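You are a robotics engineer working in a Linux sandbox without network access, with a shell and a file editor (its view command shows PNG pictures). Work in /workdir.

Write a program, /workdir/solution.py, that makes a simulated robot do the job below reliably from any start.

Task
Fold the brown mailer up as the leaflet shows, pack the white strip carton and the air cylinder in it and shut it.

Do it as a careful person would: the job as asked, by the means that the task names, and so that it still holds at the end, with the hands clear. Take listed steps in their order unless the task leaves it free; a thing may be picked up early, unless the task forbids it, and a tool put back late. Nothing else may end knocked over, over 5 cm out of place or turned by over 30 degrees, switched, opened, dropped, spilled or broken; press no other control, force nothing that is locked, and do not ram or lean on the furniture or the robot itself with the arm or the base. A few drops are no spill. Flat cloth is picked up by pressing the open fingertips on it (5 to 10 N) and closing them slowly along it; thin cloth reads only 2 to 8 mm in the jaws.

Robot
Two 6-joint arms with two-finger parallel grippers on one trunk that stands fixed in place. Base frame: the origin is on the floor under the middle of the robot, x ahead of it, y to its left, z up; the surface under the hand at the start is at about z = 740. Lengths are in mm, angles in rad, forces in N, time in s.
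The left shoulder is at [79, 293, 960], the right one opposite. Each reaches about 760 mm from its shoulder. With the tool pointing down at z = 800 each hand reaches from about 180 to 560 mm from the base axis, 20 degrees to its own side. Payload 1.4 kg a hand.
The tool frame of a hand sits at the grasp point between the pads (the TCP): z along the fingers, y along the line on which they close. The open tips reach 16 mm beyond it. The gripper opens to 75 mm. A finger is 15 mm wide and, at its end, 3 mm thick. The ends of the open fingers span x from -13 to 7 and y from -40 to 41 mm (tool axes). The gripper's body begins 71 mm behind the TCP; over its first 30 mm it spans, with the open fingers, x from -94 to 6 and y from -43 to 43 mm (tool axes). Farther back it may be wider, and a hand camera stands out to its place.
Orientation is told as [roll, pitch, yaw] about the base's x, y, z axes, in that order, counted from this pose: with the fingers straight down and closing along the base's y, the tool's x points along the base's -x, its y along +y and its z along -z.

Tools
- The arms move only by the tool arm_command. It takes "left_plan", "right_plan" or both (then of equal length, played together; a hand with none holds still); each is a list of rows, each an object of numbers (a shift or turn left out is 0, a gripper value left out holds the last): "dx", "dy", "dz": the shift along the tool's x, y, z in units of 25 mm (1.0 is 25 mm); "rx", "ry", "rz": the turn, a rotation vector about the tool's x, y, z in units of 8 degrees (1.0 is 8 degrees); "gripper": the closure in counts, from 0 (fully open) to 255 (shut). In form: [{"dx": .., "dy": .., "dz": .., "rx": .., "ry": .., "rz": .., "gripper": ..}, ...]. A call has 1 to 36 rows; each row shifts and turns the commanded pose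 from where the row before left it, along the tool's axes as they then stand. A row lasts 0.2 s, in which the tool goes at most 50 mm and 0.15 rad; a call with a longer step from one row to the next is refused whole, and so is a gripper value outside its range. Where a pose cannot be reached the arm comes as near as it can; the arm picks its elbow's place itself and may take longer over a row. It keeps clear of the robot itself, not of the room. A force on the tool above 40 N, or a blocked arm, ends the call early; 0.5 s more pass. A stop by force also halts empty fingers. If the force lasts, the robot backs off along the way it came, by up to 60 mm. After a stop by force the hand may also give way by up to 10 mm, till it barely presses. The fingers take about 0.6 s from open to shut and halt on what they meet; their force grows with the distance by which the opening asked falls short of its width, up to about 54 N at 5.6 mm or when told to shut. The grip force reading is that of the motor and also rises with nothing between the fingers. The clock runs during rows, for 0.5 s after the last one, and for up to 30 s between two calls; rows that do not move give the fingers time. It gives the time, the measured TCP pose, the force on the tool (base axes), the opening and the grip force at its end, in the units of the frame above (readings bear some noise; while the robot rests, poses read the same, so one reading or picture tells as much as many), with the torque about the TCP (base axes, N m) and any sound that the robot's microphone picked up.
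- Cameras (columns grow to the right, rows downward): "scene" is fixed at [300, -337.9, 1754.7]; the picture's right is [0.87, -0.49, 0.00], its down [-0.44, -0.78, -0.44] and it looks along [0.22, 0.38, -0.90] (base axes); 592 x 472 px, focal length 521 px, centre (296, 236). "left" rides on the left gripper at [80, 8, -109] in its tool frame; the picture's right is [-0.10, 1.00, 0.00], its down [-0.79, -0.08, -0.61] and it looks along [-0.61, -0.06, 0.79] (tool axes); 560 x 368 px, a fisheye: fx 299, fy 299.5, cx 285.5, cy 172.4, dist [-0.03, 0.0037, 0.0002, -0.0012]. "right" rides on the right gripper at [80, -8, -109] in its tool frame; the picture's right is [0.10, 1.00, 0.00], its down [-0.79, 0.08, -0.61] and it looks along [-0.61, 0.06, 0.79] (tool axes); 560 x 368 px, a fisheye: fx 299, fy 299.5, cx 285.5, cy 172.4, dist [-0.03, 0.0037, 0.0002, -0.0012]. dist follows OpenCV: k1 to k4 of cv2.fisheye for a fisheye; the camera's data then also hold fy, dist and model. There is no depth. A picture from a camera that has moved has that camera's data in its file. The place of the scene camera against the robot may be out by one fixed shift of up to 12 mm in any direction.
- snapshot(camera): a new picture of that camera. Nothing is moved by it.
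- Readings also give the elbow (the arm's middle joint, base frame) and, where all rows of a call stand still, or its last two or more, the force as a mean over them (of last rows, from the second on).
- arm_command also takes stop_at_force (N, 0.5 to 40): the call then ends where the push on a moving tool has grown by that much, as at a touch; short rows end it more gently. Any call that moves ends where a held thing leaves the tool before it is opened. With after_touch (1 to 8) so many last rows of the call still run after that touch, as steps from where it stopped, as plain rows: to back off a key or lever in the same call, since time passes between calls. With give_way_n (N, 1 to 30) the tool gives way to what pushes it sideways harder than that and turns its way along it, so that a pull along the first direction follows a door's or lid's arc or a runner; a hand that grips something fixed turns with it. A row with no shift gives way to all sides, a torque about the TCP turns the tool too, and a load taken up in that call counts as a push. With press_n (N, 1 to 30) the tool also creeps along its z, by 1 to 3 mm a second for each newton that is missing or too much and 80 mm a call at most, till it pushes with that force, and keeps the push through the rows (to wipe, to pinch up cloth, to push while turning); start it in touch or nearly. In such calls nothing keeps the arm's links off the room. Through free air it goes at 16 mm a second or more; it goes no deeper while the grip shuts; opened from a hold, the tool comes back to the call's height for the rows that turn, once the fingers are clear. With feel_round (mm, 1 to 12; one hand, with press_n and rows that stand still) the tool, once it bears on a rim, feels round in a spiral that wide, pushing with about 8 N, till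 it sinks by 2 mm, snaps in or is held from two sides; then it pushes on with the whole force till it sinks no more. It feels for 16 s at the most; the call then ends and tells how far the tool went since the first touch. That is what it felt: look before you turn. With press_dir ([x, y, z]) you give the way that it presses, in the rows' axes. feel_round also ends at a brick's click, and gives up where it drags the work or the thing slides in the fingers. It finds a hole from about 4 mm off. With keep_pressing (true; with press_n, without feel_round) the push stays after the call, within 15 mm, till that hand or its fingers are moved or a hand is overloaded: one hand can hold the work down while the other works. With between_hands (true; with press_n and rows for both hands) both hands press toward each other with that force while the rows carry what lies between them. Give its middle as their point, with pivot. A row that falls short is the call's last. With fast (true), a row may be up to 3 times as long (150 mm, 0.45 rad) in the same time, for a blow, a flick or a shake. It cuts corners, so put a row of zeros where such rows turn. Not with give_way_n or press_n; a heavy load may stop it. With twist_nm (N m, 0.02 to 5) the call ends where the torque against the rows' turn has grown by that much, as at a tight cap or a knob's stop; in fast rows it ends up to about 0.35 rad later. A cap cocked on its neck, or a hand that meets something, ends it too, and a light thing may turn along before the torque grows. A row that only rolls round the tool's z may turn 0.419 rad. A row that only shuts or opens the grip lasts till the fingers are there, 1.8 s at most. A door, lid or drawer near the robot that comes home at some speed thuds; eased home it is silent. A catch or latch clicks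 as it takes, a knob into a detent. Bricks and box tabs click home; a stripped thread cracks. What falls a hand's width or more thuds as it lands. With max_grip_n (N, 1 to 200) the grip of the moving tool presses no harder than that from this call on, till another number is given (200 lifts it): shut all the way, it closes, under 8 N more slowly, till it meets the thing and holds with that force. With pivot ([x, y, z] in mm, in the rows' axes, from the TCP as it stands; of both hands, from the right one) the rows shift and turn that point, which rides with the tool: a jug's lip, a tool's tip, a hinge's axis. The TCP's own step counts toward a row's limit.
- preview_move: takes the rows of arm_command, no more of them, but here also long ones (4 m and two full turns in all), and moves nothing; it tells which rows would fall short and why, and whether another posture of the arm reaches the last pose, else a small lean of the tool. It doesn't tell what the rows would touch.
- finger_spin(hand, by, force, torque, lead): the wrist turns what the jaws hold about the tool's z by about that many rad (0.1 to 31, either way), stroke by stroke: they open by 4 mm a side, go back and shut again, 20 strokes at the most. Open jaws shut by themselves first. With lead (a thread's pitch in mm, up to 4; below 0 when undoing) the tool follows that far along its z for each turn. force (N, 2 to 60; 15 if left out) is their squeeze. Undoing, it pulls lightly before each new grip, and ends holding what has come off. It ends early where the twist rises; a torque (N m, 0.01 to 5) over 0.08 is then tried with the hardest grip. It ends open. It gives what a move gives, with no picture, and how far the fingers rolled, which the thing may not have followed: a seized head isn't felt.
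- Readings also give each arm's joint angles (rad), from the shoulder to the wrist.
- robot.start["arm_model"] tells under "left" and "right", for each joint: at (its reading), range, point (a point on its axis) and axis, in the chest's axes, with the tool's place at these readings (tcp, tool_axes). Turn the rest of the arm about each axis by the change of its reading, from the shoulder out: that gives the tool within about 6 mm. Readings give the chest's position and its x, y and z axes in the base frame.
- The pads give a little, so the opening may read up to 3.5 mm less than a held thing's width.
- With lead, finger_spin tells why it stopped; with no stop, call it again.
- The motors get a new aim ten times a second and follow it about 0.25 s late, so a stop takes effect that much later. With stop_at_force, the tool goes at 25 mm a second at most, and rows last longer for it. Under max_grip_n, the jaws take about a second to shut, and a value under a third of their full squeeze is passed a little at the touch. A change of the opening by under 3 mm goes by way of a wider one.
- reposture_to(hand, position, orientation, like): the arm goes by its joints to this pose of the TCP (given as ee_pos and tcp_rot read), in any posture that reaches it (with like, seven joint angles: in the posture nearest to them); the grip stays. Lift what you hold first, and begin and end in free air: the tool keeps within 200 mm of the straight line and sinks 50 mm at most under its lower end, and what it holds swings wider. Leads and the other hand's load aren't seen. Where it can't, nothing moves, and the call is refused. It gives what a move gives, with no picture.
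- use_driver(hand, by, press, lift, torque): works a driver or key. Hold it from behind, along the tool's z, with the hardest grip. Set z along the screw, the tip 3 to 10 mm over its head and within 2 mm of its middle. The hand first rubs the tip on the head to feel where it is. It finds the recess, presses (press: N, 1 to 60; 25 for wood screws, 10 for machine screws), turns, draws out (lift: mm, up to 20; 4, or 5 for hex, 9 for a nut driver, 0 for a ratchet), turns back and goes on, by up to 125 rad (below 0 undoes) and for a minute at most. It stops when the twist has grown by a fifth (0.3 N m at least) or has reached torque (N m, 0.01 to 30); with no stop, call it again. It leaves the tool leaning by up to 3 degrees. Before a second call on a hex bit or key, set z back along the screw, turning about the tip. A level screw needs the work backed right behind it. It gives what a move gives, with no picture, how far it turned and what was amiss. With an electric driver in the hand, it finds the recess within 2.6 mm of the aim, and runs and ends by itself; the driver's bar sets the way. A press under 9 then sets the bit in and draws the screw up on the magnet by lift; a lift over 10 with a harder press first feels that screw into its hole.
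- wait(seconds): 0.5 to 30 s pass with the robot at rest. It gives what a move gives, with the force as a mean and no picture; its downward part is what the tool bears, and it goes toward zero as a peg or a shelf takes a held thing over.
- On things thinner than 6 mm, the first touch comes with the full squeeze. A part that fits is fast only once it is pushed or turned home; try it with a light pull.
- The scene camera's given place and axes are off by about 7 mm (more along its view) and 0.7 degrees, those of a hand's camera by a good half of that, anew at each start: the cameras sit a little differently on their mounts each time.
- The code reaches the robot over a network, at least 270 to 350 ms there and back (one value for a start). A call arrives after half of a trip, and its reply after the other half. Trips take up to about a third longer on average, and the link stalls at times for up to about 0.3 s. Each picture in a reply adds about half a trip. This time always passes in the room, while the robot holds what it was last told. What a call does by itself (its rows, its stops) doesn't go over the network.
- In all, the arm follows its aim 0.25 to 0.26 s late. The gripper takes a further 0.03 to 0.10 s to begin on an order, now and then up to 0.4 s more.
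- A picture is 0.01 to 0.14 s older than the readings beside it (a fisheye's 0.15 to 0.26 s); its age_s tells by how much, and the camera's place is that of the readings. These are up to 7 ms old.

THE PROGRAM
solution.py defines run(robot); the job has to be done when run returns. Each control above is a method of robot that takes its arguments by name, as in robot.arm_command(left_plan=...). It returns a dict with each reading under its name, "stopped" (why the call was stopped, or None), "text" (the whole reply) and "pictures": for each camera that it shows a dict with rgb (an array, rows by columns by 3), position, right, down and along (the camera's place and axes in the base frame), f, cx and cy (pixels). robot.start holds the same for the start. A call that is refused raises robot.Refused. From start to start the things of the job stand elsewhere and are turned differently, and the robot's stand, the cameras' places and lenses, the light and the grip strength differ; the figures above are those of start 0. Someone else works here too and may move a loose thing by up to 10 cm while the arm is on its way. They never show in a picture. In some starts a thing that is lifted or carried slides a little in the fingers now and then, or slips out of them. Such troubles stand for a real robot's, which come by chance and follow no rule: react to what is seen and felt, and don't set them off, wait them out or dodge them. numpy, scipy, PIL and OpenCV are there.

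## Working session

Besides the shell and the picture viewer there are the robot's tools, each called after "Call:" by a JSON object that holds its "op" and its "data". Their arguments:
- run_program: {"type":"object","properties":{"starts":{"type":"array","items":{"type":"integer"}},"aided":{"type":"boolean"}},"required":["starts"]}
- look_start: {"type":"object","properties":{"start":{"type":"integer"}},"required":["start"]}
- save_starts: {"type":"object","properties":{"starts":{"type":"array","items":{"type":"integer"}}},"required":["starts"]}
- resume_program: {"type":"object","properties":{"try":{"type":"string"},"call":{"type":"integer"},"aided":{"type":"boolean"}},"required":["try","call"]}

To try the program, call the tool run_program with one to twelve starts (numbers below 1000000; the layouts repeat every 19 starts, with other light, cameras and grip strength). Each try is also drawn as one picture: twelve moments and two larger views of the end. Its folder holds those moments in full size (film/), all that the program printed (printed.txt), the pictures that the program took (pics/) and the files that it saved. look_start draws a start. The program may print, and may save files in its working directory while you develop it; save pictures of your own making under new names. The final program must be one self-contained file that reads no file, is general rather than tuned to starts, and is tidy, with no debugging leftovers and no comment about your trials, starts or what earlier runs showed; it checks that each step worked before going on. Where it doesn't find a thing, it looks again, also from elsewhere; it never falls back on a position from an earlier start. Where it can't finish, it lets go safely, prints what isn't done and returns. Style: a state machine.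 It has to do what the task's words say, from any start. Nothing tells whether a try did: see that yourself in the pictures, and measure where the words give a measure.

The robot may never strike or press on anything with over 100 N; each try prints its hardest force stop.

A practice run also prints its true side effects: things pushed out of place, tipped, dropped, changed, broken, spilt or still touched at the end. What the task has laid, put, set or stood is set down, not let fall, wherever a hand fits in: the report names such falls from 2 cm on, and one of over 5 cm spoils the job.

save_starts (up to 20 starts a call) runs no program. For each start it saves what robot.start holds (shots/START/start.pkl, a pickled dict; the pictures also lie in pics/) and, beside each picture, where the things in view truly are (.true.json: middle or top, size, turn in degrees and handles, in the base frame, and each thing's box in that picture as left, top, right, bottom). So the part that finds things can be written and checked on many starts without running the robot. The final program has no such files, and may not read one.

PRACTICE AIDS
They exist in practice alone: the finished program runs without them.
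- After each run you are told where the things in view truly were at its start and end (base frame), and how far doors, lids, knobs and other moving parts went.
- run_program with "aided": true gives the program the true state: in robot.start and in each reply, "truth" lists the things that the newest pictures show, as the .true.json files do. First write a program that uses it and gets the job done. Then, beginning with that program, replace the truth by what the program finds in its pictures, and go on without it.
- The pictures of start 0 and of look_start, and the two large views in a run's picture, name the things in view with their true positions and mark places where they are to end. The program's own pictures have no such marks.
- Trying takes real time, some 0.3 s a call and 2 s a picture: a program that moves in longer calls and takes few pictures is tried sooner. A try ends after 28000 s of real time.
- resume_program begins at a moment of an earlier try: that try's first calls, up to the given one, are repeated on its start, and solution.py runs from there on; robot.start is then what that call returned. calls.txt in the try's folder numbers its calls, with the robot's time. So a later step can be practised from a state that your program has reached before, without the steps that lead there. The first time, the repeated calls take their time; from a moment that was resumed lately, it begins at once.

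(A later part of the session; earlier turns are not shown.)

```bash
cd /workdir && sed -n 1,420p src/e_job.py
```

```text
# ---------------------------------------------------------------- the job

SIDEWAYS = (340, -55, 90)      # where the mailer lies while its front and back walls are raised
STRAIGHT = (374, 15, 0)         # and where it stands from then on
COLUMN = 102                   # how far the blank keeps from the robot's axis
WORK_AREA = [(100, -130), (300, -315), (465, -315), (570, -265), (590, 0), (570, 285), (470, 345), (325, 345), (100, 130)]
PARKS = {'carton': (555, -300), 'cylinder': (535, 340)}
ASIDE = {'left': Way((300, 410, 1045), aim(0, 22), width=OPEN), 'right': Way((230, -540, 1045), aim(-40, 22), width=OPEN)}
BESIDE = Way((-45, 200, 130), lean(20, 0, 15))
BY_FLAP = Way((15, 200, 225), lean(40, 80, 15), width=50)
SWINGS = {'left': (0, 30, 60), 'right': (0, -30)}      # how much farther out an arm may swing from there
OVER_LID = [Way((-25, 170, 110), lean(25), width=0), Way((-40, 170, 215), lean(10, 0, 20)), Way((-20, 120, 258), lean(10, 0, 35)), Way((10, 0, 258), lean(20, 0, 35))]
# Where each item is set down in the mailer, and how far forward it may end. It is set down aslant, for the wrist to clear the lid.
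PACKING = {'carton': (pose((8, 0, CARD + 4), ry(-10) @ rz(90)), 1), 'cylinder': (pose((-18, 0, CARD + 1.5), ry(-5) @ rz(90)), -48)}
WEDGE, WEDGE_WIDTH = 28, 24    # how far from the flap's crease a jaw bears on the lid, and the opening that holds the flap bent
WEDGE_TILT = 115               # the lid's angle at which that hand is upright
MATCH = .72                    # how well an item's print has to be matched
FIT = .7                       # and how much of the mailer's outline
CLEARLY = 70                   # how many more pixels a less likely outcome has to explain
PINCH = 0.3                    # the opening to ask for on card
VISITS = 10                    # how often a state is entered at most
STATES = ['survey', 'clear_table', 'turn_blank', 'crease_back', 'crease_front', 'back_wall', 'front_wall', 'turn_back',
          'ears right', 'ears left', 'square', 'crease_side left', 'roll_side left', 'crease_side right', 'roll_side right',
          'pack carton', 'pack cylinder', 'wing left', 'wing right', 'tuck']
Fit = collections.namedtuple('Fit', 'overlap share box angles')
Hold = collections.namedtuple('Hold', 'cost grip end goal')
FRONT, BACK, SIDE = (59, 121.5), (59, 122, 237, 293), (103.4, 166.4, 173.2, 234.7)


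def on_wall(x, hinge, angle, r, R, push=0, off=3, **rest):
    """The fingertip on the outside of a wall that stands at that angle on the crease y = hinge."""
    along = np.array([0, cosd(angle), sind(angle)])
    out = np.array([0, sind(angle), -cosd(angle)])
    return Way((x, hinge, CARD / 2) + r * along + off * out, R, push=-push * out, **rest)


def on_panel(name, point, angles, R, push=0, off=3, **rest):
    """The fingertip on the outside of a panel, at a point that is told as the blank lies flat."""
    T = panel_poses(angles)[name]
    return Way(apply(T, (*point, -off)), R, push=push * T[:3, 2], **rest)


def by_edge(x, creases, angles, deep=18, tilt=0, pull=0, down=0, width=PINCH):
    """The jaws on the free edge of a strip of panels; its creases and, last, its edge lie flat at the given y."""
    P, turned = np.array([x, creases[0], CARD / 2]), 0
    for angle, length in zip(angles, np.diff(creases)):
        turned += angle
        along = np.array([0, cosd(turned), sind(turned)])
        P = P + length * along
    return Way(P - deep * along, lean(90 - turned, 0, tilt), push=pull * along + (0, 0, -down), width=width)


def cheapest(option):
    return option[0]


def over(grip):
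    """The way above a grip from which the hand's camera sees the whole item."""
    return grip.but(P=(45 * np.sign(grip.R[0, 0]) - 85 * grip.R[0, 2], -100 * grip.R[1, 2], 100), width=OPEN)

def footprint(name, margin=0):
    return [(x, y, 0) for x, y in band(-ITEMS[name][0] / 2 - margin, ITEMS[name][0] / 2 + margin, ITEMS[name][1] / 2 + margin)]


def course(start, goal, share, count):
    """Poses of the flat blank along a share of its way to the goal, which bends round the robot's column."""
    stops = [blend(start, goal, s) for s in np.linspace(0, share, count)]
    short = [max(0, COLUMN - np.hypot(*apply(T, OUTLINE_POINT)[:, :2].T).min()) for T in stops]
    return [pose((min(x, 12 * k), 0, 0)) @ T for k, (x, T) in enumerate(zip(short, stops))]


class Floor:
    """A map of the table, in cells of 4 mm."""

    POINTS = np.dstack([*np.meshgrid(np.arange(0, 800, 4.), np.arange(-600, 600, 4.)), np.full((300, 200), TABLE)])

    @staticmethod
    def cells(*polygons):
        mask = np.zeros((300, 200), np.uint8)
        for P in polygons:
            cv2.fillPoly(mask, [((np.array(P)[:, :2] + (0, 600)) / 4).round().astype(np.int32)], 1)
        return mask > 0


class Job:
    def __init__(self, robot):
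        self.arms = Arms(robot)
        self.eyes = Eyes(self.arms)
        self.box, self.angles, self.items, self.outcomes = np.eye(4), {}, {}, [{}]

    def work(self):
        """Runs the states. After trouble the hands let go, the mailer is looked at anew and the state is tried again."""
        state, visits, upset = 'survey', collections.Counter(), False
        while state != 'done' and visits[state] < VISITS:
            visits[state] += 1
            try:
                if upset:
                    self.let_go()
                    if state != 'survey':
                        self.outcomes.reverse()
                        self.see(shift=20, turn=8)
                state, upset = self.step(state), False
            except (Trouble, self.arms.robot.Refused) as trouble:
                print(f'{state}: {trouble}')
                upset = True
        try:
            self.stand_aside() if state == 'done' else self.let_go()
        except (Trouble, self.arms.robot.Refused) as trouble:
            print(f'The hands may not be clear: {trouble}')
        print('The mailer is packed and shut.' if state == 'done' else 'Not done: ' + ', '.join(STATES[STATES.index(state):]))

    def step(self, state):
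        name, *what = state.split()
        return getattr(self, name)(*what)

    @property
    def frame(self):
        """The mailer's frame, turned by quarters to lie about as the robot's does."""
        return self.box @ pose(R=rz(-90 * round(yaw_of(self.box) / 90)))

    def move(self, paths, **how):
        """Takes hands through ways that are given for the left hand in the working frame."""
        self.arms.go({h: [w.sided(h).moved(self.frame) for w in ways] for h, ways in paths.items()}, **how)

    def press(self, hand, way, force=16, drag=0):
        self.arms.press(hand, way.but(push=(0, drag, -force)).sided(hand).moved(self.frame))

    def firmly(self, hand, ways, axes=(1, 1, 1), more=(0, 0, 0), **how):
        """Takes a hand through ways one by one, and makes up for how far it is held back along the axes.

        Gives what it adds to the ways by then, and how far the hand still is from the last one.
        """
        for way in ways:
            self.move({hand: [way.shifted(*more)]}, **how)
            short = self.arms.lag(hand) @ self.frame[:3, :3] * (1, SIGN[hand], 1) - more
            more = np.clip(more + .7 * short * axes, -20, 20)
        return more, short

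    def here(self, hand):
        return self.arms.way[hand].moved(inv(self.frame)).sided(hand)

    def expect(self, *outcomes):
        """Notes the angles at which a step may leave the creases, the hoped-for ones first. They may also stay as they are."""
        self.outcomes = [*outcomes, {}]

    def fit(self, view, angles, loose, shift, turn):
        """Fits the mailer to a view. Its angles are known, but for the loose ones, which may be off by so many degrees."""
        names = list(PANELS)[1:] + ['tilt']
        sigma = np.array([loose.get(n, 1.5 * (n in PANELS)) for n in names])
        mean = np.array([angles.get(n, 0) for n in names])
        flat = lambda u: self.box @ pose((shift * u[0], shift * u[1], 0), rz(turn * u[2]))
        state = lambda u: (flat(u) @ about((59, 0, 0), (0, 1, 0), mean[-1] + sigma[-1] * u[-1]), dict(zip(names, mean + sigma * u[3:])))
        u, covariance, share = settle([view], state, 3 + len(names))
        box, found = state(u)
        #% self.arms.robot.compare(flat(u), {n: found[n] for n in loose}, share, (view.card * view.cover(box, found)).sum())
        return Fit((view.card * view.cover(box, found)).sum(), share, flat(u), {**angles, **{n: found[n] for n in loose}})

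    def judge(self, view, shift, turn, scale):
        """The best fit among the outcomes. Later ones, and angles in between, have to explain the view clearly better."""
        loose = {n: scale * max(6, abs(angle - self.angles.get(n, 0)) / 3) for outcome in self.outcomes for n, angle in outcome.items()}
        if scale > 1:
            loose = {**dict.fromkeys(self.angles, 4 * scale), **loose}
        better = lambda a, b: b if b.overlap > a.overlap + CLEARLY else a
        fit = lambda angles, loose: self.fit(view, {**self.angles, **angles}, loose, scale * shift, scale * turn)
        best = functools.reduce(better, [fit(outcome, {}) for outcome in self.outcomes])
        return better(best, fit(best.angles, loose)) if loose else best

    def see(self, shift=10, turn=3):
        """Looks at the mailer. In doubt, looks again with the arms away and allows for more."""
        for look, scales in ((lambda: self.eyes.look('scene'), [1]), (self.overview, [1, 2, 4])):
            view = look()
            for scale in scales if look == self.overview or view.shown(self.box, {**self.angles, **self.outcomes[0]}) > .45 else []:
                fit = self.judge(view, shift, turn, scale)
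                if fit.share > FIT:
                    self.angles, self.outcomes = fit.angles, [{}]
                    return self.moved_to(fit.box)
        raise Trouble('the mailer does not look as it should')

    def moved_to(self, box):
        """Notes the mailer's new pose. What lies in it has gone along."""
        self.items.update({name: box @ inv(self.box) @ place for name, place in self.items.items() if self.inside(name)})
        self.box = box

    def overview(self):
        """A picture of the scene camera, for which each arm swings out to where it hides least."""
        self.stand_aside()
        arcs = {}
        for h in HANDS:
            turns = [about(self.arms.model[h].root[:3, 3], (0, 0, 1), deg) for deg in SWINGS[h]]
            balls = np.array(self.eyes.limbs(h))
            shades = [self.eyes.shade(np.c_[apply(X, balls[:, :3]), balls[:, 3]]) + .03 * k for k, X in enumerate(turns)]
            arcs[h] = [ASIDE[h].moved(X) for X in turns[:np.argmin(shades) + 1]]
        arcs = {h: arc for h, arc in arcs.items() if len(arc) > 1}
        if arcs:
            self.arms.go(arcs, rest=1)
        view = self.eyes.look('scene')
        if arcs:
            self.arms.go({h: arc[::-1] for h, arc in arcs.items()})
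        return view

    def let_go(self):
        """Opens jaws that may hold the card, backs the hands out along their fingers and stands aside."""
        for h in HANDS:
            way = self.arms.way[h].by_tip().but(width=OPEN * (self.arms.width(h) > 1))
            back = way.but(P=way.P - 45 * way.R[:, 2])
            if way.P[2] < TABLE + 240:
                self.arms.go({h: [way, back if self.arms.reaches(h, back) else way]}, step=12, max_grip_n=200)
        self.stand_aside()
        self.arms.anchor()

    def stand_aside(self):
        """Takes the hands up over the lid, and then out of the scene camera's view of the table."""
        for h in HANDS:
            way = self.arms.way[h].by_tip()
            if gap(way.T, ASIDE[h].T)[0] > 30:
                x, y, z = way.P
                straight = [way.but(P=(x, y, top)) for top in np.arange(TABLE + 260, z, -30)]
                tilted = [way.but(P=(max(x, 300), y, max(z, TABLE + 260)), R=ry(-tilt) @ way.R) for tilt in (0, 15, 30)]
                first = next((up for up in straight if self.arms.reaches(h, up)), way)
                self.arms.go({h: [first, next((up for up in tilted if self.arms.reaches(h, up)), first)]})
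                self.arms.travel(h, ASIDE[h])

    def viewpoint(self, hand, R, taken):
        """A way, far from those taken, from which the hand's camera sees much of the flat blank."""
        def worth(way):
            P = apply(inv(way.T @ self.arms.model[hand].lens) @ self.box, OUTLINE_POINT)
            pixels = np.abs(lens(self.arms.robot.start['pictures'][hand], P) - (280, 160))
            seen = (pixels < (250, 140)).all(1) & (np.linalg.norm(P, axis=1) < 450)
            return seen.sum() + .2 * min([np.linalg.norm(way.P - other.P) for other in taken] + [150])
        ways = [Way(P, R).sided(hand) for P in itertools.product(range(280, 461, 45), range(-100, 261, 45), (815, 880))]
        return next(way for way in sorted(ways, key=worth, reverse=True) if self.arms.reaches(hand, way, 20))

    def survey(self):
        """Finds the blank and, by views of it, the errors of the arms and the cameras."""
        scene = self.overview()
        box = scene.find_blank()
        if box is None:
            raise Trouble('the blank was not found')
        self.box, shots = box, []
        for h in HANDS:
            ways = []
            for stance in ((0, -90, 30), (0, -55, 0), (50, -10, 0), (55, 0, 25), (15, 0, 25), (10, 55, 0), (0, 0, 0)):
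                ways.append(self.viewpoint(h, lean(*stance), ways))
                self.arms.travel(h, ways[-1], rest=2)
                view = self.eyes.look(h)
                shots.append((h, self.arms.joints(h), view))
            self.arms.travel(h, ASIDE[h])
        box = self.eyes.calibrate(box, scene, shots)
        if box is None:
            raise Trouble('the views of the blank do not agree')
        self.box = box
        #% self.arms.robot.gauge(self)
        return 'clear_table'

    def find(self, name):
        """Looks for an item all over the table, with the arms out of the way."""
        view = self.overview()
        value, place = view.find_item(name, (450, 200 * SIGN[ITEM_HAND[name]]), 400)
        #% self.arms.robot.compare_item(name, value, place)
        if value < MATCH:
            raise Trouble(f'the {name} was not found')
        self.items[name] = place
        flat = view.cover(self.box, self.angles) | view.fill([view.pixels(apply(place, footprint(name, 22)))])
        self.eyes.note_room(view.bare() | ndimage.binary_dilation(flat, iterations=4))

    def fits(self, way):
        """Whether a hand stays clear of the mailer's side walls, once they stand."""
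        x, y, z = np.abs(apply(inv(self.box) @ way.T, HAND_EDGES)).T
        return 'left outer' not in self.angles or not ((x < 65) & (88 < y) & (y < 112) & (z < 74)).any()

    def corners(self, name):
        """An item's corners in the mailer's frame."""
        return apply(inv(self.box) @ self.items[name], footprint(name))

    def inside(self, name):
        return bool((np.abs(self.corners(name)[:, :2]) < (64, 100)).all())

    def holds(self, name, goals):
        """The easiest grip on an item (in its own frame), with the hand's way at one of the goals, which are (cost, pose) each.

        A hand that is rolled to one side reaches farther that way. The item then settles square between the jaws.
        """
        hand, place, (length, width, _) = ITEM_HAND[name], self.items[name], ITEMS[name]
        shifts, side = (length / 2 - 22) * np.linspace(-1, 1, 5), math.degrees(math.asin(11 / width))
        free = lambda *ways: all(self.fits(way) and self.arms.reaches(hand, way, 23, .72) for way in ways)
        takes = [(abs(shift) + abs(tilt) + 40 * abs(k) + self.eyes.risk(rolled.moved(place)), square, rolled)
                 for heading, shift, tilt, k in itertools.product((0, 180), shifts, (0, 15, -15, 30, -30, 42), (0, 1, -1))
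                 for square in [Way((shift, 0, 7), aim(heading, tilt))] for rolled in [square.but(R=rx(k * side) @ square.R)]]
        best = Hold(math.inf, None, None, None)
        for cost, square, rolled in sorted(takes, key=cheapest):
            if cost < best.cost and free(rolled.moved(place), over(rolled).moved(place)):
                holds = [Hold(cost + more + self.eyes.risk(end), rolled, end, goal) for more, goal in goals if cost + more < best.cost
                         for turn in (0, 180) for end in [square.moved(goal @ pose(R=rz(turn)))]]
                best = next((hold for hold in sorted(holds, key=cheapest) if hold.cost < best.cost and free(hold.end, hold.end.shifted(z=85))), best)
        return best

    def look_at(self, name, near, reach, level=0):
        """An item's pose as its hand's camera sees it near a point, or None."""
        value, place = self.eyes.look(ITEM_HAND[name]).find_item(name, near, reach, level)
        #% self.arms.robot.compare_item(name, value, place)
        return place if value > MATCH - .07 * (level > 0) else None

    def pick(self, name, goals):
        """Takes an item so that it can be set down at one of the goals. Gives the hand's ways at both places, and that goal."""
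        hand, width = ITEM_HAND[name], ITEMS[name][1]
        for attempt in range(6):
            place = self.items[name]
            _, grip, end, goal = self.holds(name, goals)
            if grip is None:
                raise Trouble(f'the {name} lies out of reach')
            self.arms.travel(hand, over(grip).moved(place), rest=1)
            seen = self.look_at(name, place[:3, 3], 110)
            if seen is not None:
                self.items[name] = seen @ pose(R=rz(180 * (abs(yaw_of(inv(place) @ seen)) > 90)))
                if gap(place, self.items[name])[0] > 20 or gap(place, self.items[name])[1] > .17:
                    continue
            elif attempt % 3 < 2:
                self.find(name)
                continue
            start, wide = grip.moved(self.items[name]), width + 14 if self.inside(name) else width + 22 if abs(grip.R[1, 2]) > .1 else OPEN
            self.arms.go({hand: [start.but(width=wide).shifted(0, 0, 45), start]}, step=22, rest=1)
            self.arms.go({hand: [start.but(width=0)]}, rest=3, max_grip_n=30)
            if abs(self.arms.width(hand) - width) < 6:
                return start, end, goal
            self.arms.go({hand: [start.but(width=wide)]}, rest=2, max_grip_n=200)
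            self.arms.go({hand: [start.shifted(z=85)]})
            self.find(name)
        raise Trouble(f'the {name} could not be picked up')

    def set_down(self, name, way, room):
        """Lowers a held item the last bit, opens the jaws by `room` and lifts the hand."""
        hand = ITEM_HAND[name]
        self.arms.go({hand: [way.but(push=(0, 0, -2))]}, step=8, rest=1)
        self.arms.go({hand: [way.but(width=min(ITEMS[name][1] + room, OPEN))]}, rest=2, max_grip_n=200)
        self.arms.go({hand: [way.shifted(z=30), way.shifted(z=95)]}, step=20)

    def bare_between(self, name, goal):
        """Whether an item would pass over bare table alone on its way to the goal."""
        swept = Floor.cells(*[apply(blend(self.items[name], goal, s), footprint(name, 8)) for s in np.linspace(0, 1, 15)])
        return self.eyes.clear(Floor.POINTS[swept]).mean() > .99 and not (swept & Floor.cells(apply(self.box, [(x, y, 0) for x, y in band(-75, 75, 115)]))).any()

    def transfer(self, name, goals, via=None):
        """Picks an item up and sets it down at one of the goals. Into the mailer it goes from the point via, over the side wall."""
        hand = ITEM_HAND[name]
        for _ in range(6):
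            start, end, goal = self.pick(name, goals)
            stop = end if via is None else end.but(P=(*via[:2], end.P[2]))
            low = 35 if via is None or self.bare_between(name, stop.T @ inv(start.T) @ self.items[name]) else 85
            high = low if via is None else 85
            try:
                self.arms.go({hand: [start.shifted(z=low)]}, step=30, keep=True)
                self.arms.travel(hand, stop.shifted(z=low), keep=True)
                self.arms.go({hand: [stop.shifted(z=high), end.shifted(z=high), end.shifted(z=14)]}, step=25, keep=True)
                if self.arms.width(hand) > ITEMS[name][1] - 6:
                    self.items[name] = goal
                    return self.set_down(name, end, 30 if via is None else 8)
            except Slip:
                pass
            except Trouble:
                if abs(self.arms.width(hand) - ITEMS[name][1]) < 6:
                    self.arms.go({hand: [self.arms.way[hand].but(P=(*self.arms.way[hand].P[:2], start.P[2] + 85))]})
                    self.arms.travel(hand, start.shifted(z=85))
                    self.set_down(name, start, 30)
                raise
            self.find(name)
            self.arms.anchor()
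        raise Trouble(f'the {name} keeps slipping out of the jaws')

    def clear_table(self):
        """Moves the items out of the room that the work needs, to bare parts of the table."""
        stops = course(self.box, on_table(*SIDEWAYS), 1, 25)
        panels = [np.c_[outline, np.zeros(len(outline))] for _, _, _, outline in PANELS.values()]
        needed = Floor.cells(WORK_AREA) | ndimage.binary_dilation(Floor.cells(*[apply(T, P) for T in stops for P in panels]), iterations=5)
        for name in ITEMS:
            self.find(name)
        for name in ITEMS:
            if (needed & Floor.cells(apply(self.items[name], footprint(name)))).any():
                self.transfer(name, self.parking(name, needed))
        return 'turn_blank'

    def parking(self, name, needed):
        """Places for an item outside the needed cells from which its hand can easily take it again, as (cost, pose)."""
        hand, options = ITEM_HAND[name], []
        for x, y, yaw in itertools.product(range(-300, 136, 15), range(-135, 136, 15), (0, 25, -25, 50, -50, 90)):
            spot = on_table(*np.add(PARKS[name], (x, y)), yaw)
            if not (needed & Floor.cells(apply(spot, footprint(name, 6)))).any() and self.eyes.clear(Floor.POINTS[Floor.cells(apply(spot, footprint(name, 20)))]).mean() > .99:
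                options.append((math.hypot(x, y) / 2 + abs(yaw) / 4 + self.eyes.risk(Way((0, 0, 7), aim(0, 20)).moved(spot)), spot))
        handy = lambda spot: any(self.arms.reaches(hand, Way((0, 0, 7), aim(0, tilt)).moved(spot), 23, .8) for tilt in (0, 15, 30, 42))
        return list(itertools.islice((option for option in sorted(options, key=cheapest) if handy(option[1])), 150))

    def drag(self, goal):
        """Slides the flat blank toward the goal under two fingertips, set far apart on small panels."""
        spots = [(x, s * y, CARD) for x, y in ((-90, 127), (0, 135), (90, 127), (185, 115), (265, 0), (-90, 0)) for s in (1, -1)]
        for share in (1, .7, .5, .3):
            stops = course(self.box, goal, share, 7)
            tracks = [np.array([apply(T, spot) for T in stops]) for spot in spots]
            handy = {h: [t for t in tracks if t[:, 0].min() > 268 and self.arms.span(h, t).max() < 530] for h in HANDS}
            pairs = [((a - b)[:, 1].min(), a, b) for a in handy['left'] for b in handy['right']]
            apart, *pair = max(pairs, key=lambda p: p[0], default=(0,))
            if apart > 190:
                break
        else:
            raise Trouble('the blank lies out of reach')
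        ways = {h: [Way(P, self.arms.stance(h, P), push=2.5 * unit(v + 1e-6) + (0, 0, -4.5), width=0)
                    for P, v in zip(track, np.gradient(track, axis=0))] for h, track in zip(HANDS, pair)}
        both = lambda k, *legs: {h: [ways[h][k].shifted(z=z).but(push=(0, 0, -f)) for z, f in legs] for h in HANDS}
        self.arms.go(both(0, (45, 0), (10, 0)))
        self.arms.go(both(0, (0, 0), (0, 4.5)), step=6)
        self.arms.go(ways, step=16, turn=.08)
        self.arms.go(both(-1, (0, 4), (0, 0), (10, 0), (45, 0)), step=15)
        self.arms.go({h: [Way((330, 270, TABLE + 130), aim(), width=0).sided(h)] for h in HANDS})
        self.box = stops[-1]

    def turn_blank(self):
        x, y, yaw = SIDEWAYS
        left = yaw - yaw_of(self.box)
        if abs(left) < 5 and np.hypot(*(self.box[:2, 3] - (x, y))) < 12:
            self.arms.anchor()
            return 'crease_back'
        stages = max(1, math.ceil(abs(left) / 62))
```

```bash
cd /workdir && sed -n 420,912p src/e_job.py
```

```text
        stages = max(1, math.ceil(abs(left) / 62))
        goal = blend(self.box, on_table(x, y, yaw), 1 / stages)
        self.drag(blend(self.box, goal, 1.15))
        self.see(shift=20, turn=8)
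        return 'turn_blank'

    def pinch(self, hand, grip, wide=50):
        """Shuts the jaws, which stand round a card, and tells whether they hold it."""
        self.move({hand: [grip.but(width=wide)]}, step=10)
        self.move({hand: [grip]}, rest=1)
        if self.arms.width(hand) > 1.2:
            return True
        self.move({hand: [grip.but(width=wide)]})
        return False

    def scoop(self, hand, y, z, grip):
        """Slides one jaw, at the height z, under a raised edge at y and takes the edge. Tells whether that worked."""
        low = lambda dy, dz: Way((grip.P[0], y + dy, z + dz), lean(54), (0, 28, 16), width=56)
        self.move({hand: [low(18, 12), low(10, 0)]}, step=20)
        self.move({hand: [low(-15, 0)]}, step=7)
        #@ **self.arms.later
        if abs(self.frame[:3, 1] @ self.arms.lag(hand)) < 9 and self.pinch(hand, grip, 56):
            return True
        self.move({hand: [low(20, 16)]})
        return False

    def take_edge(self, hand, names, creases, lifted, grip):
        """Takes the free edge of a strip of panels between the jaws, which end at the grip.

        If the strip lies flat, a fingertip is pressed against the edge, rolled in under it and lifts it till the creases stand at
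        the angles `lifted`. The edge then stays far enough off the table for a jaw to go under it.
        """
        x, y = grip.P[0], creases[-1]
        edge = lambda deep, **how: by_edge(x, creases, [self.angles.get(name, 0) for name in names], deep, **how)
        height = edge(0).P[2]
        if height > 55:
            self.move({hand: [edge(-35, width=50).shifted(z=30), edge(-25, width=50)]})
            if self.pinch(hand, edge(20)):
                return
            raise Trouble('a raised edge was missed')
        self.move({hand: [Way((x, y + 15, 95), lean(14, 6), width=0)]})
        if height > 12 and self.scoop(hand, y, 4, grip):
            return
        pry = lambda dy, z, out, heading, tilt, *push: Way((x, y + dy, z), lean(out, heading, tilt), (6.5, -3, 16), (0, *push), 0)
        arc = [by_edge(x, creases, s * np.array(lifted), deep=14).P for s in (.7, 1)]
        for _ in range(3):
            self.move({hand: [pry(14, 40, 14, 6, 0, 0, 0), pry(11, 14, 14, 6, 0, 0, 0)]})
            self.move({hand: [pry(7, 0, 14, 6, 0, 0, -2), pry(0, 0, 14, 6, 0, -5, -2)]}, step=4)
            self.move({hand: [pry(0, 0, 14, 6, 0, -8, -1), pry(0, 5, 14, 6, -8, -8, 0), pry(0, 10, 14, 6, -25, -8, 0), pry(0, 11, 16, -15, -25, -8, 0),
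                              pry(-1, 18, 38, -15, -25, -4, 0), pry(-3, 32, 54, -15, -22, -3, 0)]}, step=4)
            self.move({hand: [pry(-15, 42, 58, -10, -15, -1, 0), *[pry(P[1] - y, P[2], 56, -3, -5, 0, 0) for P in arc]]}, step=9, turn=.1)
            self.move({hand: [pry(arc[0][1] - y, arc[0][2], 56, 0, 0, 0, 0), pry(16, 45, 54, 0, 0, 0, 0)]}, step=20)
            if self.scoop(hand, y, 4, grip):
                return
        raise Trouble('an edge of the blank could not be lifted')

    def pin_from_front(self):
        """Pins the base with the right hand, which comes from above in case the blank has tipped onto its lid."""
        hold = Way((-15, 20, CARD), lean(52), (0, 3, 16), width=0)
        if not self.arms.presses('right'):
            self.move({'right': [hold.but(P=(-15, 130, 135), R=lean(35)), hold.but(P=(-15, 35, 115), R=lean(28))]})
            self.move({'right': [hold.but(P=(-15, 22, 35), R=lean(35)), hold.shifted(z=14)]}, step=18, rest=1)
            self.press('right', hold)

    def crease_back(self):
        """Raises the back wall by the lid's far edge, to give it a first bend."""
        arc = lambda *angles, **how: by_edge(0, BACK, angles, **how)
        self.expect({'back': 26, 'lid': 7, 'tilt': 0}, {'back': 26, 'lid': 7, 'tilt': 25})
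        self.pin_from_front()
        #@ later=dict(back=9, lid=10, flap=9)
        self.take_edge('left', ('back', 'lid', 'flap'), BACK, (29, 13, 4), arc(12, 4, 2))
        #@ back=80, lid=2, flap=0
        self.move({'left': [*[arc(a, b, 0, pull=3) for a, b in ((18, 6), (28, 3), (40, 3), (53, 3), (66, 3)) if a > self.angles.get('back', 0)],
                            arc(82, 1, 0, pull=2)]}, step=12)
        #@ back=48, lid=0
        self.move({'left': [arc(66, 0, 0), arc(48, 0, 0)]}, step=20)
        self.check_pinch('left')
        self.angles.update(back=26, lid=7, tilt=0)
        return 'crease_front'

    def check_pinch(self, hand):
        if self.arms.width(hand) < 1.2:
            raise Trouble(f'the card is not in the {hand} hand')

    def crease_front(self):
        """Tips the blank by its lid, so that the right hand can take the front wall and give it a first bend."""
        x, tip = -15, 26
        arc = lambda *angles, **how: by_edge(0, BACK, angles, **how)
        if not 1.2 < self.arms.width('left') < 6:
            return 'crease_back'
        self.expect({'front': 14}, {'front': 14, 'tilt': 25}, {'tilt': 25})
        self.move({'right': [Way((-15, 30, 20), lean(55)), Way((x, 140, 75), lean(50))]})
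        #@ M=self.box @ about((59, 0, 0), (0, 1, 0), 13), later={}
        self.move({'left': [arc(32, 0, 0), arc(17, 0, 0)]}, step=12)
        if not self.scoop('right', 120, 14, by_edge(x, (-59, 121.5), [tip])):
            raise Trouble('the front wall was not caught')
        self.move({'left': [arc(17, 0, 0, width=50), arc(22, 0, 0, deep=-20, width=50).but(R=lean(60))]}, step=20)
        bend = lambda angle, **how: by_edge(x, FRONT, [angle], **how)
        #@ front=34
        self.move({'right': [bend(32), bend(45, down=2.5)]}, step=8)
        self.check_pinch('right')
        #@ front=19
        self.move({'right': [bend(30), bend(30, width=30), bend(30, deep=-20, width=30), Way((x, 145, 80), lean(45))]}, step=12)
        self.pin_from_front()
        self.expect({'front': 14, 'back': 25})
        self.see(shift=15, turn=4)
        return 'back_wall'

    def back_wall(self):
        """Pushes the back wall far over and holds it there, so that it springs back to about upright."""
        x, start = -10, self.angles['back']
        if start > 72:
            return 'front_wall'
        self.expect({'back': 81, 'tilt': 0})
        push = lambda *steps: [on_wall(x, 59, a, 52, lean(out), f, width=0) for a, out, f in steps if a > start]
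        ways = push((48, 72, 0), (60, 68, 1), (75, 60, 3), (88, 52, 5), (100, 45, 6), (115, 35, 7), (128, 25, 8), (140, 15, 12))
        self.pin_from_front()
        self.move({'left': [Way((25, 295, 150), lean(50), width=0), Way((25, 290, 60), lean(70)), Way((12, 220, 30), lean(70)), Way((x, 121, 27), lean(70))]})
        #@ back=140
        self.move({'left': ways}, step=8)
        self.arms.wait(8)
        #@ back=84
        self.move({'left': push((125, 25, 4), (105, 40, 2), (84, 50, 0)) + [Way((x, 90, 55), lean(50))]}, step=12)
        self.see()
        return 'back_wall'

    def front_wall(self):
        """The same for the front wall, while the left hand pins the base from over the lid."""
        x, start = np.clip(314 - apply(self.frame, (0, -59, 0))[0], -32, 0), self.angles['front']
        if start > 72:
            return 'turn_back'
        self.expect({'front': 82})
        push = lambda *steps: [on_wall(x, 59, a, 51, lean(out, 0, tilt), f, width=0) for a, out, tilt, f in steps if a > start]
        under = lambda r, off: on_wall(x, 59, start, r, lean(54), off=off, width=0)
        hold = Way((x + 77, 10, CARD), lean(0, 0, 3), width=0)
        clear = [Way((-15, 30, 25), lean(50))] * self.arms.presses('right') + [Way((x, 145, 75), lean(50), width=0), Way((x, 142, 18), lean(56))]
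        self.move({'left': OVER_LID + [Way((20, 0, 110), lean(0, 0, 10)), hold.shifted(z=14)], 'right': clear}, rest=1)
        self.press('left', hold, 22, -2)
        #@ front=30
        self.move({'right': [Way((x, 132, 4), lean(54), width=0), under(51, 8.5)]}, step=8)
        #@ front=140
        self.move({'right': push((25, 58, 0, 3), (48, 62, 0, 3.5), (70, 60, 8, 4), (90, 58, 12, 4.5), (110, 56, 12, 5.5), (126, 53, 12, 7), (140, 50, 12, 10))}, step=8, turn=.08)
        self.arms.wait(8)
        #@ front=84
        self.move({'right': push((125, 52, 12, 4), (105, 52, 10, 2), (84, 50, 8, 0)) + [Way((x, 105, 62), lean(45))]}, step=12)
        self.move({'left': [hold, Way((35, 5, 130), lean(0, 0, 15)), *OVER_LID[:1:-1], Way((-60, 330, 200), lean(0, 0, 10))],
                   'right': [Way((-10, 140, 95), lean(25))]})
        self.see()
        self.arms.anchor()
        return 'front_wall'

    def slide(self, goal, heading=90):
        """Takes the mailer by its front wall and slides it to the goal."""
        slant = 90 - self.angles['front']
        grip = lambda box, width=PINCH: Way((-59 - 38 * sind(slant), 0, 38), ry(-slant) @ aim(heading), width=width).moved(box)
        self.arms.go({'right': [Way((-115, 0, 100), aim(min(heading, 0)), width=40).moved(self.box), grip(self.box, 40).shifted(z=55), grip(self.box, 40)]}, rest=1)
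        self.arms.go({'right': [grip(self.box)]}, rest=1)
        self.check_pinch('right')
        #@ M=goal
        self.arms.go({'right': [grip(blend(self.box, goal, s)) for s in (.25, .5, .75, 1)]}, step=15, turn=.08)
        self.moved_to(goal)
        self.arms.go({'right': [grip(goal, 40)]}, rest=1)
        self.arms.go({'right': [grip(goal, 40).shifted(z=55), Way((-115, 0, 100), aim(0)).moved(goal)]})

    def turn_back(self):
        """Slides the mailer round till the lid is on the far side."""
        goal = on_table(*STRAIGHT)
        if gap(self.box, goal)[0] < 12 and abs(yaw_of(self.box)) < 4:
            return 'ears right'
        self.angles['back'] = min(self.angles['back'], 77)
        if yaw_of(self.box) > 60:
            self.slide(blend(self.box, goal, .5), -90)
        else:
            self.slide(goal)
        self.see()
        return 'turn_back'

    def rise(self, *hands):
        """Takes hands out of the box and to their own sides."""
        paths = {}
        for h in hands:
            now = self.here(h).by_tip()
            paths[h] = [now, now.but(P=(now.P[0] - 25, now.P[1] + 12, 95)) if now.P[2] < 90 else now, BESIDE]
        if any(gap(path[0].T, BESIDE.T)[0] > 20 for path in paths.values()):
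            self.move(paths)

    def review(self):
        """Ends a step: takes both hands off the mailer and looks at it."""
        self.rise(*HANDS)
        self.see()

    def ready(self, room=32):
        """Begins a step: brings both hands beside the mailer, and the mailer back to its place if it has wandered."""
        self.rise(*HANDS)
        x, y = self.box[:2, 3] - STRAIGHT[:2]
        if not (-14 < x < room and abs(y) < 28 and abs(yaw_of(self.box)) < 7) and self.angles.get('lid', 0) < 20:
            self.move({'left': [BESIDE.shifted(y=70)]})
            self.slide(on_table(*STRAIGHT))
            self.review()
            self.rise(*HANDS)
        self.arms.anchor()

    def hold(self, hand, x=-14, z=CARD):
        """Pins the base to the table, through what lies on it up to the height z."""
        way = Way((x, 8 - z / 3, z), lean(23 - z / 5, 0, 22), (6.5, 3, 16), width=0)
        self.move({hand: [way.but(P=(-45, 150, 110)), way.but(P=(x - 26, 20, 95)), way.shifted(z=14)]})
        self.press(hand, way)

    def front_ear(self, hand):
        at = lambda a, out, heading, back, f, off=4: on_panel('left front ear', (-83, 142), {**self.angles, 'left front ear': a}, lean(out, heading, 0, back), f, off, width=0)
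        first = at(0, 10, 68, 20, 0, 18)
        self.move({hand: [first.shifted(z=70), first]})
        #@ **{hand + ' front ear': 70}
        self.move({hand: [at(0, 10, 68, 20, 0), at(35, 15, 58, 18, 1), at(70, 25, 35, 16, 1.5)]}, step=9)
        #@ **{hand + ' front ear': 140}
        self.move({hand: [at(95, 32, 15, 18, 1.5), at(120, 38, 0, 18, 1.5), at(140, 42, 0, 16, 2)]}, step=9)
        self.arms.wait(7)
        #@ **{hand + ' front ear': 83}
        self.move({hand: [at(110, 40, 0, 18, 1), at(83, 40, 0, 18, 0, 10), at(83, 45, 0, 10, 0, 60).shifted(z=10)]}, step=15)

    def back_ear(self, hand):
        at = lambda a, out, tilt, f, off=6: on_panel('left back ear', (86, 142), {**self.angles, 'left back ear': a}, lean(out, 0, tilt), f, off, width=0)
        first = at(0, 62, -8, 0, 20)
        self.move({hand: [first.shifted(-60, 50, 15), first.shifted(0, 45, 10), first]})
        #@ **{hand + ' back ear': 70}
        self.move({hand: [at(0, 62, -8, 0), at(35, 62, 0, 1), at(70, 62, 12, 2)]}, step=9)
        #@ **{hand + ' back ear': 140}
        self.move({hand: [at(95, 62, 24, 2.5), at(120, 60, 30, 3), at(148, 63, 32, 4.5)]}, step=9)
        self.arms.wait(7)
        #@ **{hand + ' back ear': 83}
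        self.move({hand: [at(110, 60, 30, 1), at(83, 55, 20, 0, 12), at(83, 45, 15, 0, 60).shifted(-20, 0, 15)]}, step=15)

    def square(self):
        """Pushes the front and back walls, which have given way, upright again."""
        hand = 'left'
        if min(self.angles['back'], self.angles['front']) > 75:
            return 'crease_side left'
        self.ready(14)
        self.expect({'back': 81, 'front': 82})
        self.hold('right')
        back = lambda a, y, f=0, off=8: on_panel('back', (160, y), {'back': a}, lean(62, 0, -10), f, off, width=0)
        #@ back=66
        self.move({hand: [back(66, 165, 0, 20).shifted(x=-50, z=-20), back(66, 165, 0, 16), back(66, 108, 0, 16)]}, step=20)
        #@ back=92
        self.move({hand: [back(93, 108, 1)]}, step=8, rest=2)
        #@ back=83
        self.move({hand: [back(78, 108), back(78, 170, 0, 12)]}, step=15)
        front = lambda a, y, f=0, off=4: on_panel('front', (-106, y), {'front': a}, lean(10, 62, 0, 20), f, off, width=0)
        #@ front=66
        self.move({hand: [Way((20, 180, 70), lean(40, 20, 0, 10)), front(66, 150, 0, 14).shifted(z=20), front(66, 70, 0, 14)]}, step=25)
        #@ front=92
        self.move({hand: [front(92, 70, 2)]}, step=8, rest=2)
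        #@ front=83
        self.move({hand: [front(78, 70), front(78, 90, 0, 8).shifted(z=50)]}, step=15)
        self.review()
        return 'square'

    def ears(self, hand):
        front, back = f'{hand} front ear', f'{hand} back ear'
        if min(self.angles.get(front, 0), self.angles.get(back, 0)) > 60:
            return 'ears left' if hand == 'right' else 'square'
        self.ready(14)
        self.expect({front: 87, back: 82, 'back': 65, 'front': 72})
        self.hold(OTHER[hand])
        if self.angles.get(front, 0) <= 60:
            self.front_ear(hand)
        if self.angles.get(back, 0) <= 60:
            self.back_ear(hand)
        self.review()
        return f'ears {hand}'

    def crease_side(self, hand):
        """Raises a side wall by its edge, then bends the inner wall against the outer one."""
        arc = lambda outer, bend, **how: by_edge(-6, SIDE, (outer, bend / 2, bend / 2), tilt=24, **how)
        names = [f'{hand} {part}' for part in ('outer', 'top', 'inner')]
        if self.angles.get(names[1], 0) + self.angles.get(names[2], 0) > 40:
            return f'roll_side {hand}'
        self.ready()
        self.expect(dict(zip(names, (20, 0, 61))), dict(zip(names, (20, 0, 5))))
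        self.hold(OTHER[hand])
        #@ later={hand + ' outer': 12, hand + ' top': 9, hand + ' inner': 9}
        self.take_edge(hand, names, SIDE, (32, 8, 7), arc(24, 10))
        #@ **{hand + ' outer': 82, hand + ' top': 0, hand + ' inner': 0}
        self.move({hand: [arc(45, 6, pull=2), arc(65, 4, pull=2), arc(82, 2, pull=1)]}, step=10)
        self.arms.wait(2)
        #@ **{hand + ' outer': 25, hand + ' top': 20, hand + ' inner': 20}
        self.move({hand: [arc(55, 10), arc(25, 40, down=1.5)]}, step=10)
        self.check_pinch(hand)
        self.rise(OTHER[hand])
        #@ **{hand + ' outer': 0, hand + ' top': 59, hand + ' inner': 59}
        self.move({hand: [arc(2, 65, down=2.5), arc(0, 90, down=3), arc(0, 118, down=3)]}, step=8)
        self.arms.wait(4)
        #@ **{hand + ' outer': 35, hand + ' top': 36, hand + ' inner': 36}
        self.move({hand: [arc(15, 90, down=1), arc(35, 72)]}, step=10)
        #@ **{hand + ' outer': 42}
        self.move({hand: [arc(38, 72, width=45), arc(42, 66, deep=-25, width=45), Way((-20, 215, 150), lean(15, 0, 18))]}, step=15)
        self.review()
        return f'crease_side {hand}'

    def roll_side(self, hand):
        """One jaw stands the outer wall up, the other leads the inner wall over, and the palm presses its tabs home."""
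        x, r = 20, 36
        names = [f'{hand} {part}' for part in ('outer', 'top', 'inner')]
        start = self.angles[names[0]]
        if start > 78:
            return 'crease_side right' if hand == 'left' else 'pack carton'
        def lead(outer, bend, out, tilt, inward=0, down=0, width=None, off=2):
            angles = {'left outer': outer, 'left top': bend * bend / 400, 'left inner': bend - bend * bend / 400}
            way = on_panel('left inner', (x, SIDE[2] + r), angles, lean(out, 0, tilt), 0, off)
            width = width or (SIDE[0] + 2 - way.P[1]) / cosd(out)
            return way.but(at=(0, -width / 2, 16), push=(0, -inward, -down), width=width)
        self.ready()
        self.expect({**dict(zip(names, (90, 79, 100))), **dict.fromkeys((f'{hand} front ear', f'{hand} back ear'), 90), 'back': 84, 'front': 84},
                    dict(zip(names, (52, 37, 73))))
        self.hold(OTHER[hand])
        first = lead(start, 60, 58, 18, width=50, off=22)
        self.move({hand: [first.shifted(-30, 25, 70), first]})
        #@ **{hand + ' outer': 70, hand + ' top': 5, hand + ' inner': 70}
        self.move({hand: [lead(start, 60, 58, 18, width=50)] + [lead(45, 66, 56, 22, 1.2, 0, 54)] * int(start < 40) + [lead(70, 72, 54, 26, 2, 0, 56)]}, step=9)
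        #@ **{hand + ' outer': 90}
        self.firmly(hand, [lead(84, 72, 51, 30, 2.5, 0, 57), lead(90, 76, 47, 32, 2.5)], step=7)
        #@ **{hand + ' top': 64, hand + ' inner': 96}
        self.firmly(hand, [lead(90, bend, out, tilt, 2, down) for bend, out, tilt, down in
                           ((88, 40, 34, 1.5), (100, 33, 36, 2.5), (112, 28, 37, 3), (124, 23, 38, 3), (136, 18, 38, 2.5), (148, 13, 38, 2), (160, 8, 38, 1))], step=4)
        self.move({hand: [lead(90, 161, 6, 38)]}, step=4)
        self.rise(OTHER[hand])
        self.latch(hand)
        self.review()
        return f'roll_side {hand}'

    def latch(self, hand):
        """Squeezes the double wall lightly, which brings the tabs over their slots, and presses on its top till they click."""
        clicks = self.arms.clicks
        palm = lambda z, width, force=0: Way((-38, 100, z), lean(0, 0, 47), (6, 0, -71), (0, 0, -force), width)
        #@ **{hand + ' top': 60, hand + ' inner': 120}
        self.move({hand: [palm(92, 15)]}, step=5, retries=8)
        self.move({hand: [palm(70, 15), palm(70, 9.5)]}, step=6, rest=2, retries=8)
        for force, width in zip([7, 14, 20] + [26.5] * 22, [9.5] * 4 + [8.8, 10.2, 9.2] * 7):
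            with contextlib.suppress(Blocked):
                self.move({hand: [palm(66, width, force)]}, rest=3, retries=8)
            #@ **{hand + ' top': 90, hand + ' inner': 90}
            if self.arms.clicks > clicks:
                break
        else:
            self.move({hand: [palm(70, width)]}, step=8, retries=8)
            raise Trouble('the tabs did not click')
        self.move({hand: [palm(66, width), palm(75, width)]}, step=8, retries=8)
        self.move({hand: [palm(75, 28)]}, rest=2)
        self.move({hand: [palm(100, 28), Way((-10, 100, 100), lean(0, 0, 35))]}, step=20)

    def bring_near(self, name, goals):
        """Parks an item first if it can't be taken well with the grip that the goals need."""
        cost = self.holds(name, goals).cost
        if cost > 80 and not self.inside(name):
            spots = self.parking(name, Floor.cells(WORK_AREA))
            if self.holds(name, spots).cost + 20 < cost:
                self.transfer(name, spots)

    def pack(self, name):
        """Sets an item down in the mailer. The jaws then spread between the front wall and the carton, which comes first."""
        hand, (place, front) = ITEM_HAND[name], PACKING[name]
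        if self.inside(name) and self.corners(name)[:, 0].min() > front:
            return 'pack cylinder' if name == 'carton' else 'wing left'
        self.ready()
        finger = lambda x, y, z, width=0: Way((x, y, z), lean(0, -90, 0, 8), width=width)
        if not (name == 'carton' and self.inside(name) and self.corners(name)[:, 0].min() > -35):
            goals = [(0, self.box @ place)]
            self.bring_near(name, goals)
            self.transfer(name, goals, apply(self.box, (-10, 230 * SIGN[hand], 0)))
        if name == 'carton':
            x = self.corners(name)[:, 0].min() - 15
            self.arms.travel(hand, finger(x, 0, 95).sided(hand).moved(self.box))
            self.move({hand: [finger(x, 0, 12)]}, step=20)
            self.move({hand: [finger(-25, 0, 12, 14), finger(-20, 0, 12, 29), finger(-15, 0, 12, 44)]}, step=3, rest=2)
            self.move({hand: [finger(-16, 0, 13, 26), finger(-16, 0, 20), finger(-12, 0, 95)]}, step=25)
            self.items[name] = self.box @ pose((32, 0, 0), rz(90))
        self.arms.travel(hand, finger(-10, 45, 110, width=OPEN).sided(hand).moved(self.box), rest=1)
        seen = self.look_at(name, self.items[name][:3, 3], 60, CARD)
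        self.move({hand: [finger(-40, 170, 120)]})
        self.review()
        if seen is None:
            self.find(name)
        else:
            self.items[name] = seen
        return f'pack {name}'

    def wing(self, hand):
        """Leads a wing of the lid round with the tip of one jaw and squeezes it against the lid, which the other jaw backs."""
        def lead(angle, push=0, off=2, width=None):
            way = on_panel('left wing', (172, 131), {**self.angles, 'left wing': angle}, lean(60, 88), push, off)
            width = width or on_panel('lid', (172, 0), self.angles, DOWN).P[0] - way.P[0]
            return way.but(at=(3, width / 2, 16), width=width)
        if self.angles.get(f'{hand} wing', 0) > 62:
            return 'wing right' if hand == 'left' else 'tuck'
        self.ready()
        self.expect({f'{hand} wing': 83, 'back': 86, 'front': 83})
        self.hold(OTHER[hand], -18, CARD + ITEMS['cylinder'][2])
        first = lead(0, 0, 22, width=30)
        self.move({hand: [first.shifted(-50, 75, 10), first.shifted(0, 55, 5), first]})
        #@ **{hand + ' wing': 70}
        self.move({hand: [lead(0, 0, 5, width=30), lead(30, 2.5, 5, width=45), lead(70, 2, 3, 56)]}, step=8)
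        #@ **{hand + ' wing': 135}
        self.firmly(hand, [lead(90, 1.5, width=52), lead(105, 1.5), lead(120, 1), lead(135)], step=5)
        self.move({hand: [lead(155)]}, step=5)
        self.arms.wait(7)
        #@ **{hand + ' wing': 80}
        self.move({hand: [lead(120, width=48), lead(95, width=56), lead(80, 0, 8, width=60), lead(80, 0, 50, width=60)]}, step=12)
        self.review()
        return f'wing {hand}'

    @property
    def lid(self):
        """How far the lid has turned from flat, together with the back wall."""
        return self.angles['back'] + self.angles.get('lid', 0)

    def lid_pose(self, lid, flap=None):
        """The lid's pose when it has turned that far, or the flap's at that angle to it."""
        return panel_poses({**self.angles, 'lid': lid - self.angles['back'], 'flap': flap or 0})['lid' if flap is None else 'flap']

    def flap_grip(self, lid, flap, push=0, out=0, width=0):
        """The left hand's jaws on the left end of the tuck flap, or `out` from it, pushing along the lid."""
        way = Way((277, 73 + out, CARD / 2), ry(90) @ lean(78, 90), width=width).moved(self.lid_pose(lid, flap))
        return way.but(push=-push * self.lid_pose(lid)[:3, 0])

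    def wedge_grip(self, lid, width=WEDGE_WIDTH, along=0, down=0, tilt=None):
        """The right hand's far jaw on the lid, and its near jaw ahead of the flap's crease."""
        T = self.lid_pose(lid)
        R = ry(WEDGE_TILT - lid if tilt is None else -tilt) @ lean(40, -90)
        return Way(apply(T, (237 - WEDGE, 0, 0)), R, (6, width / 2, 16), -along * T[:3, 0] - (0, 0, down), width)

    def bend_flap(self, lid):
        """Takes the tuck flap by its end and bends it past square, while the lid comes to that angle."""
        start, flap = self.lid, self.angles.get('flap', 0)
        self.move({'left': [BY_FLAP, self.flap_grip(start, flap, 0, 50, 50), self.flap_grip(start, flap, 0, 0, 50)]}, step=25, rest=1)
        self.move({'left': [self.flap_grip(start, flap)]}, rest=1)
        if self.arms.width('left') < 1.2:
            self.angles['flap'] = (flap + 30) % 80
            self.expect()
            raise Trouble('the flap was missed')
        #@ flap=104, lid=lid - self.angles['back']
        self.move({'left': [self.flap_grip(start, flap, 4)] + [self.flap_grip(lid, a, 4.5) for a in (16, 35, 55, 75, 92, 110) if a > flap + 10]},
                  step=7, turn=.08, retries=6)
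        self.check_pinch('left')

    def take_wedge(self, lid):
        """Takes lid and flap like a wedge with the right hand, and the left hand away. The jaws then bend the flap on till it can't slide out."""
        wedge = lambda width: self.wedge_grip(lid + 4, width, 4, 1)
        wide = Way(apply(wedge(42).T, (6, 0, 16)), wedge(42).R, (6, 0, 16), width=70)
        self.move({'right': [wide.but(P=(-20, 170, 240), R=lean(35, -45, 10)), wide.shifted(z=50), wide]}, step=25, rest=1)
        self.move({'right': [wedge(42)]}, rest=3, retries=6)
        self.move({'left': [self.flap_grip(lid, 108, width=8)]}, rest=2, retries=6)
        self.move({'left': [self.flap_grip(lid, 108, 0, 50, 8), BY_FLAP]}, step=20, retries=6)
        #@ flap=126
        _, short = self.firmly('right', [wedge(width) for width in (36, 30, WEDGE_WIDTH)], (0, 0, 1), rest=2, retries=6)
        #% self.arms.robot.snapshot(camera='scene')
        if short[2] < -12:
            raise Trouble('lid and flap are not between the jaws')

    def tuck(self):
        """Carries the wedge of lid and flap down till the flap is behind the front wall, frees the flap and presses the lid home."""
        if self.lid > 168:
            return 'done'
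        if self.lid > 140:
            raise Trouble('the flap lies outside the front wall')
        self.ready()
        turn = lambda lid: lid - self.angles['back']
        start = min(self.lid + 8, 108)
        bent = {'lid': 13, 'flap': 58}
        self.expect(bent)
        self.bend_flap(start)
        self.angles.update(bent)
        self.take_wedge(start)
        self.expect({'lid': turn(181), 'flap': 84, 'left wing': 89, 'right wing': 89}, {'lid': turn(160), 'flap': 22})
        #@ lid=turn(147)
        self.move({'right': [self.wedge_grip(lid, along=along, down=1.5) for lid, along in ((start + 12, 3), (125, 2.2), (136, 1.4), (147, .8))]}, step=6, retries=6)
        #% self.arms.robot.snapshot(camera='scene')
        #@ lid=turn(160)
        more, short = self.firmly('right', [self.wedge_grip(lid, along=.6, down=1.5) for lid in (154, 158, 160)], (0, 0, 1), step=5, rest=1, retries=6)
        if short[2] < -20:
            _, short = self.firmly('right', [self.wedge_grip(160, along=2, down=4)], (0, 0, 1), more, step=5, rest=3, retries=6)
        if short[2] < -20:
            raise Trouble('the wings do not go in')
        #% self.arms.robot.snapshot(camera='scene')
        #@ flap=92, lid=turn(164)
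        self.move({'right': [self.wedge_grip(lid, width, 0, 2.5, tilt).shifted(z=max(more[2], -15)) for lid, width, tilt in ((162, 33, 35), (164, 43, 20))]}, step=5, retries=6)
        #% self.arms.robot.snapshot(camera='scene')
        #@ flap=84, lid=turn(181)
        self.move({'right': [self.wedge_grip(lid, 64, 0, down, tilt) for lid, down, tilt in ((169, 3, 6), (176, 5, 0), (182, 9, 0))]}, step=5, retries=6)
        self.arms.wait(10)
        self.move({'right': [self.wedge_grip(181, 64, tilt=0).shifted(z=z) for z in (0, 30)]}, step=4)
        self.arms.wait(5)
        self.review()
        return 'tuck'
```

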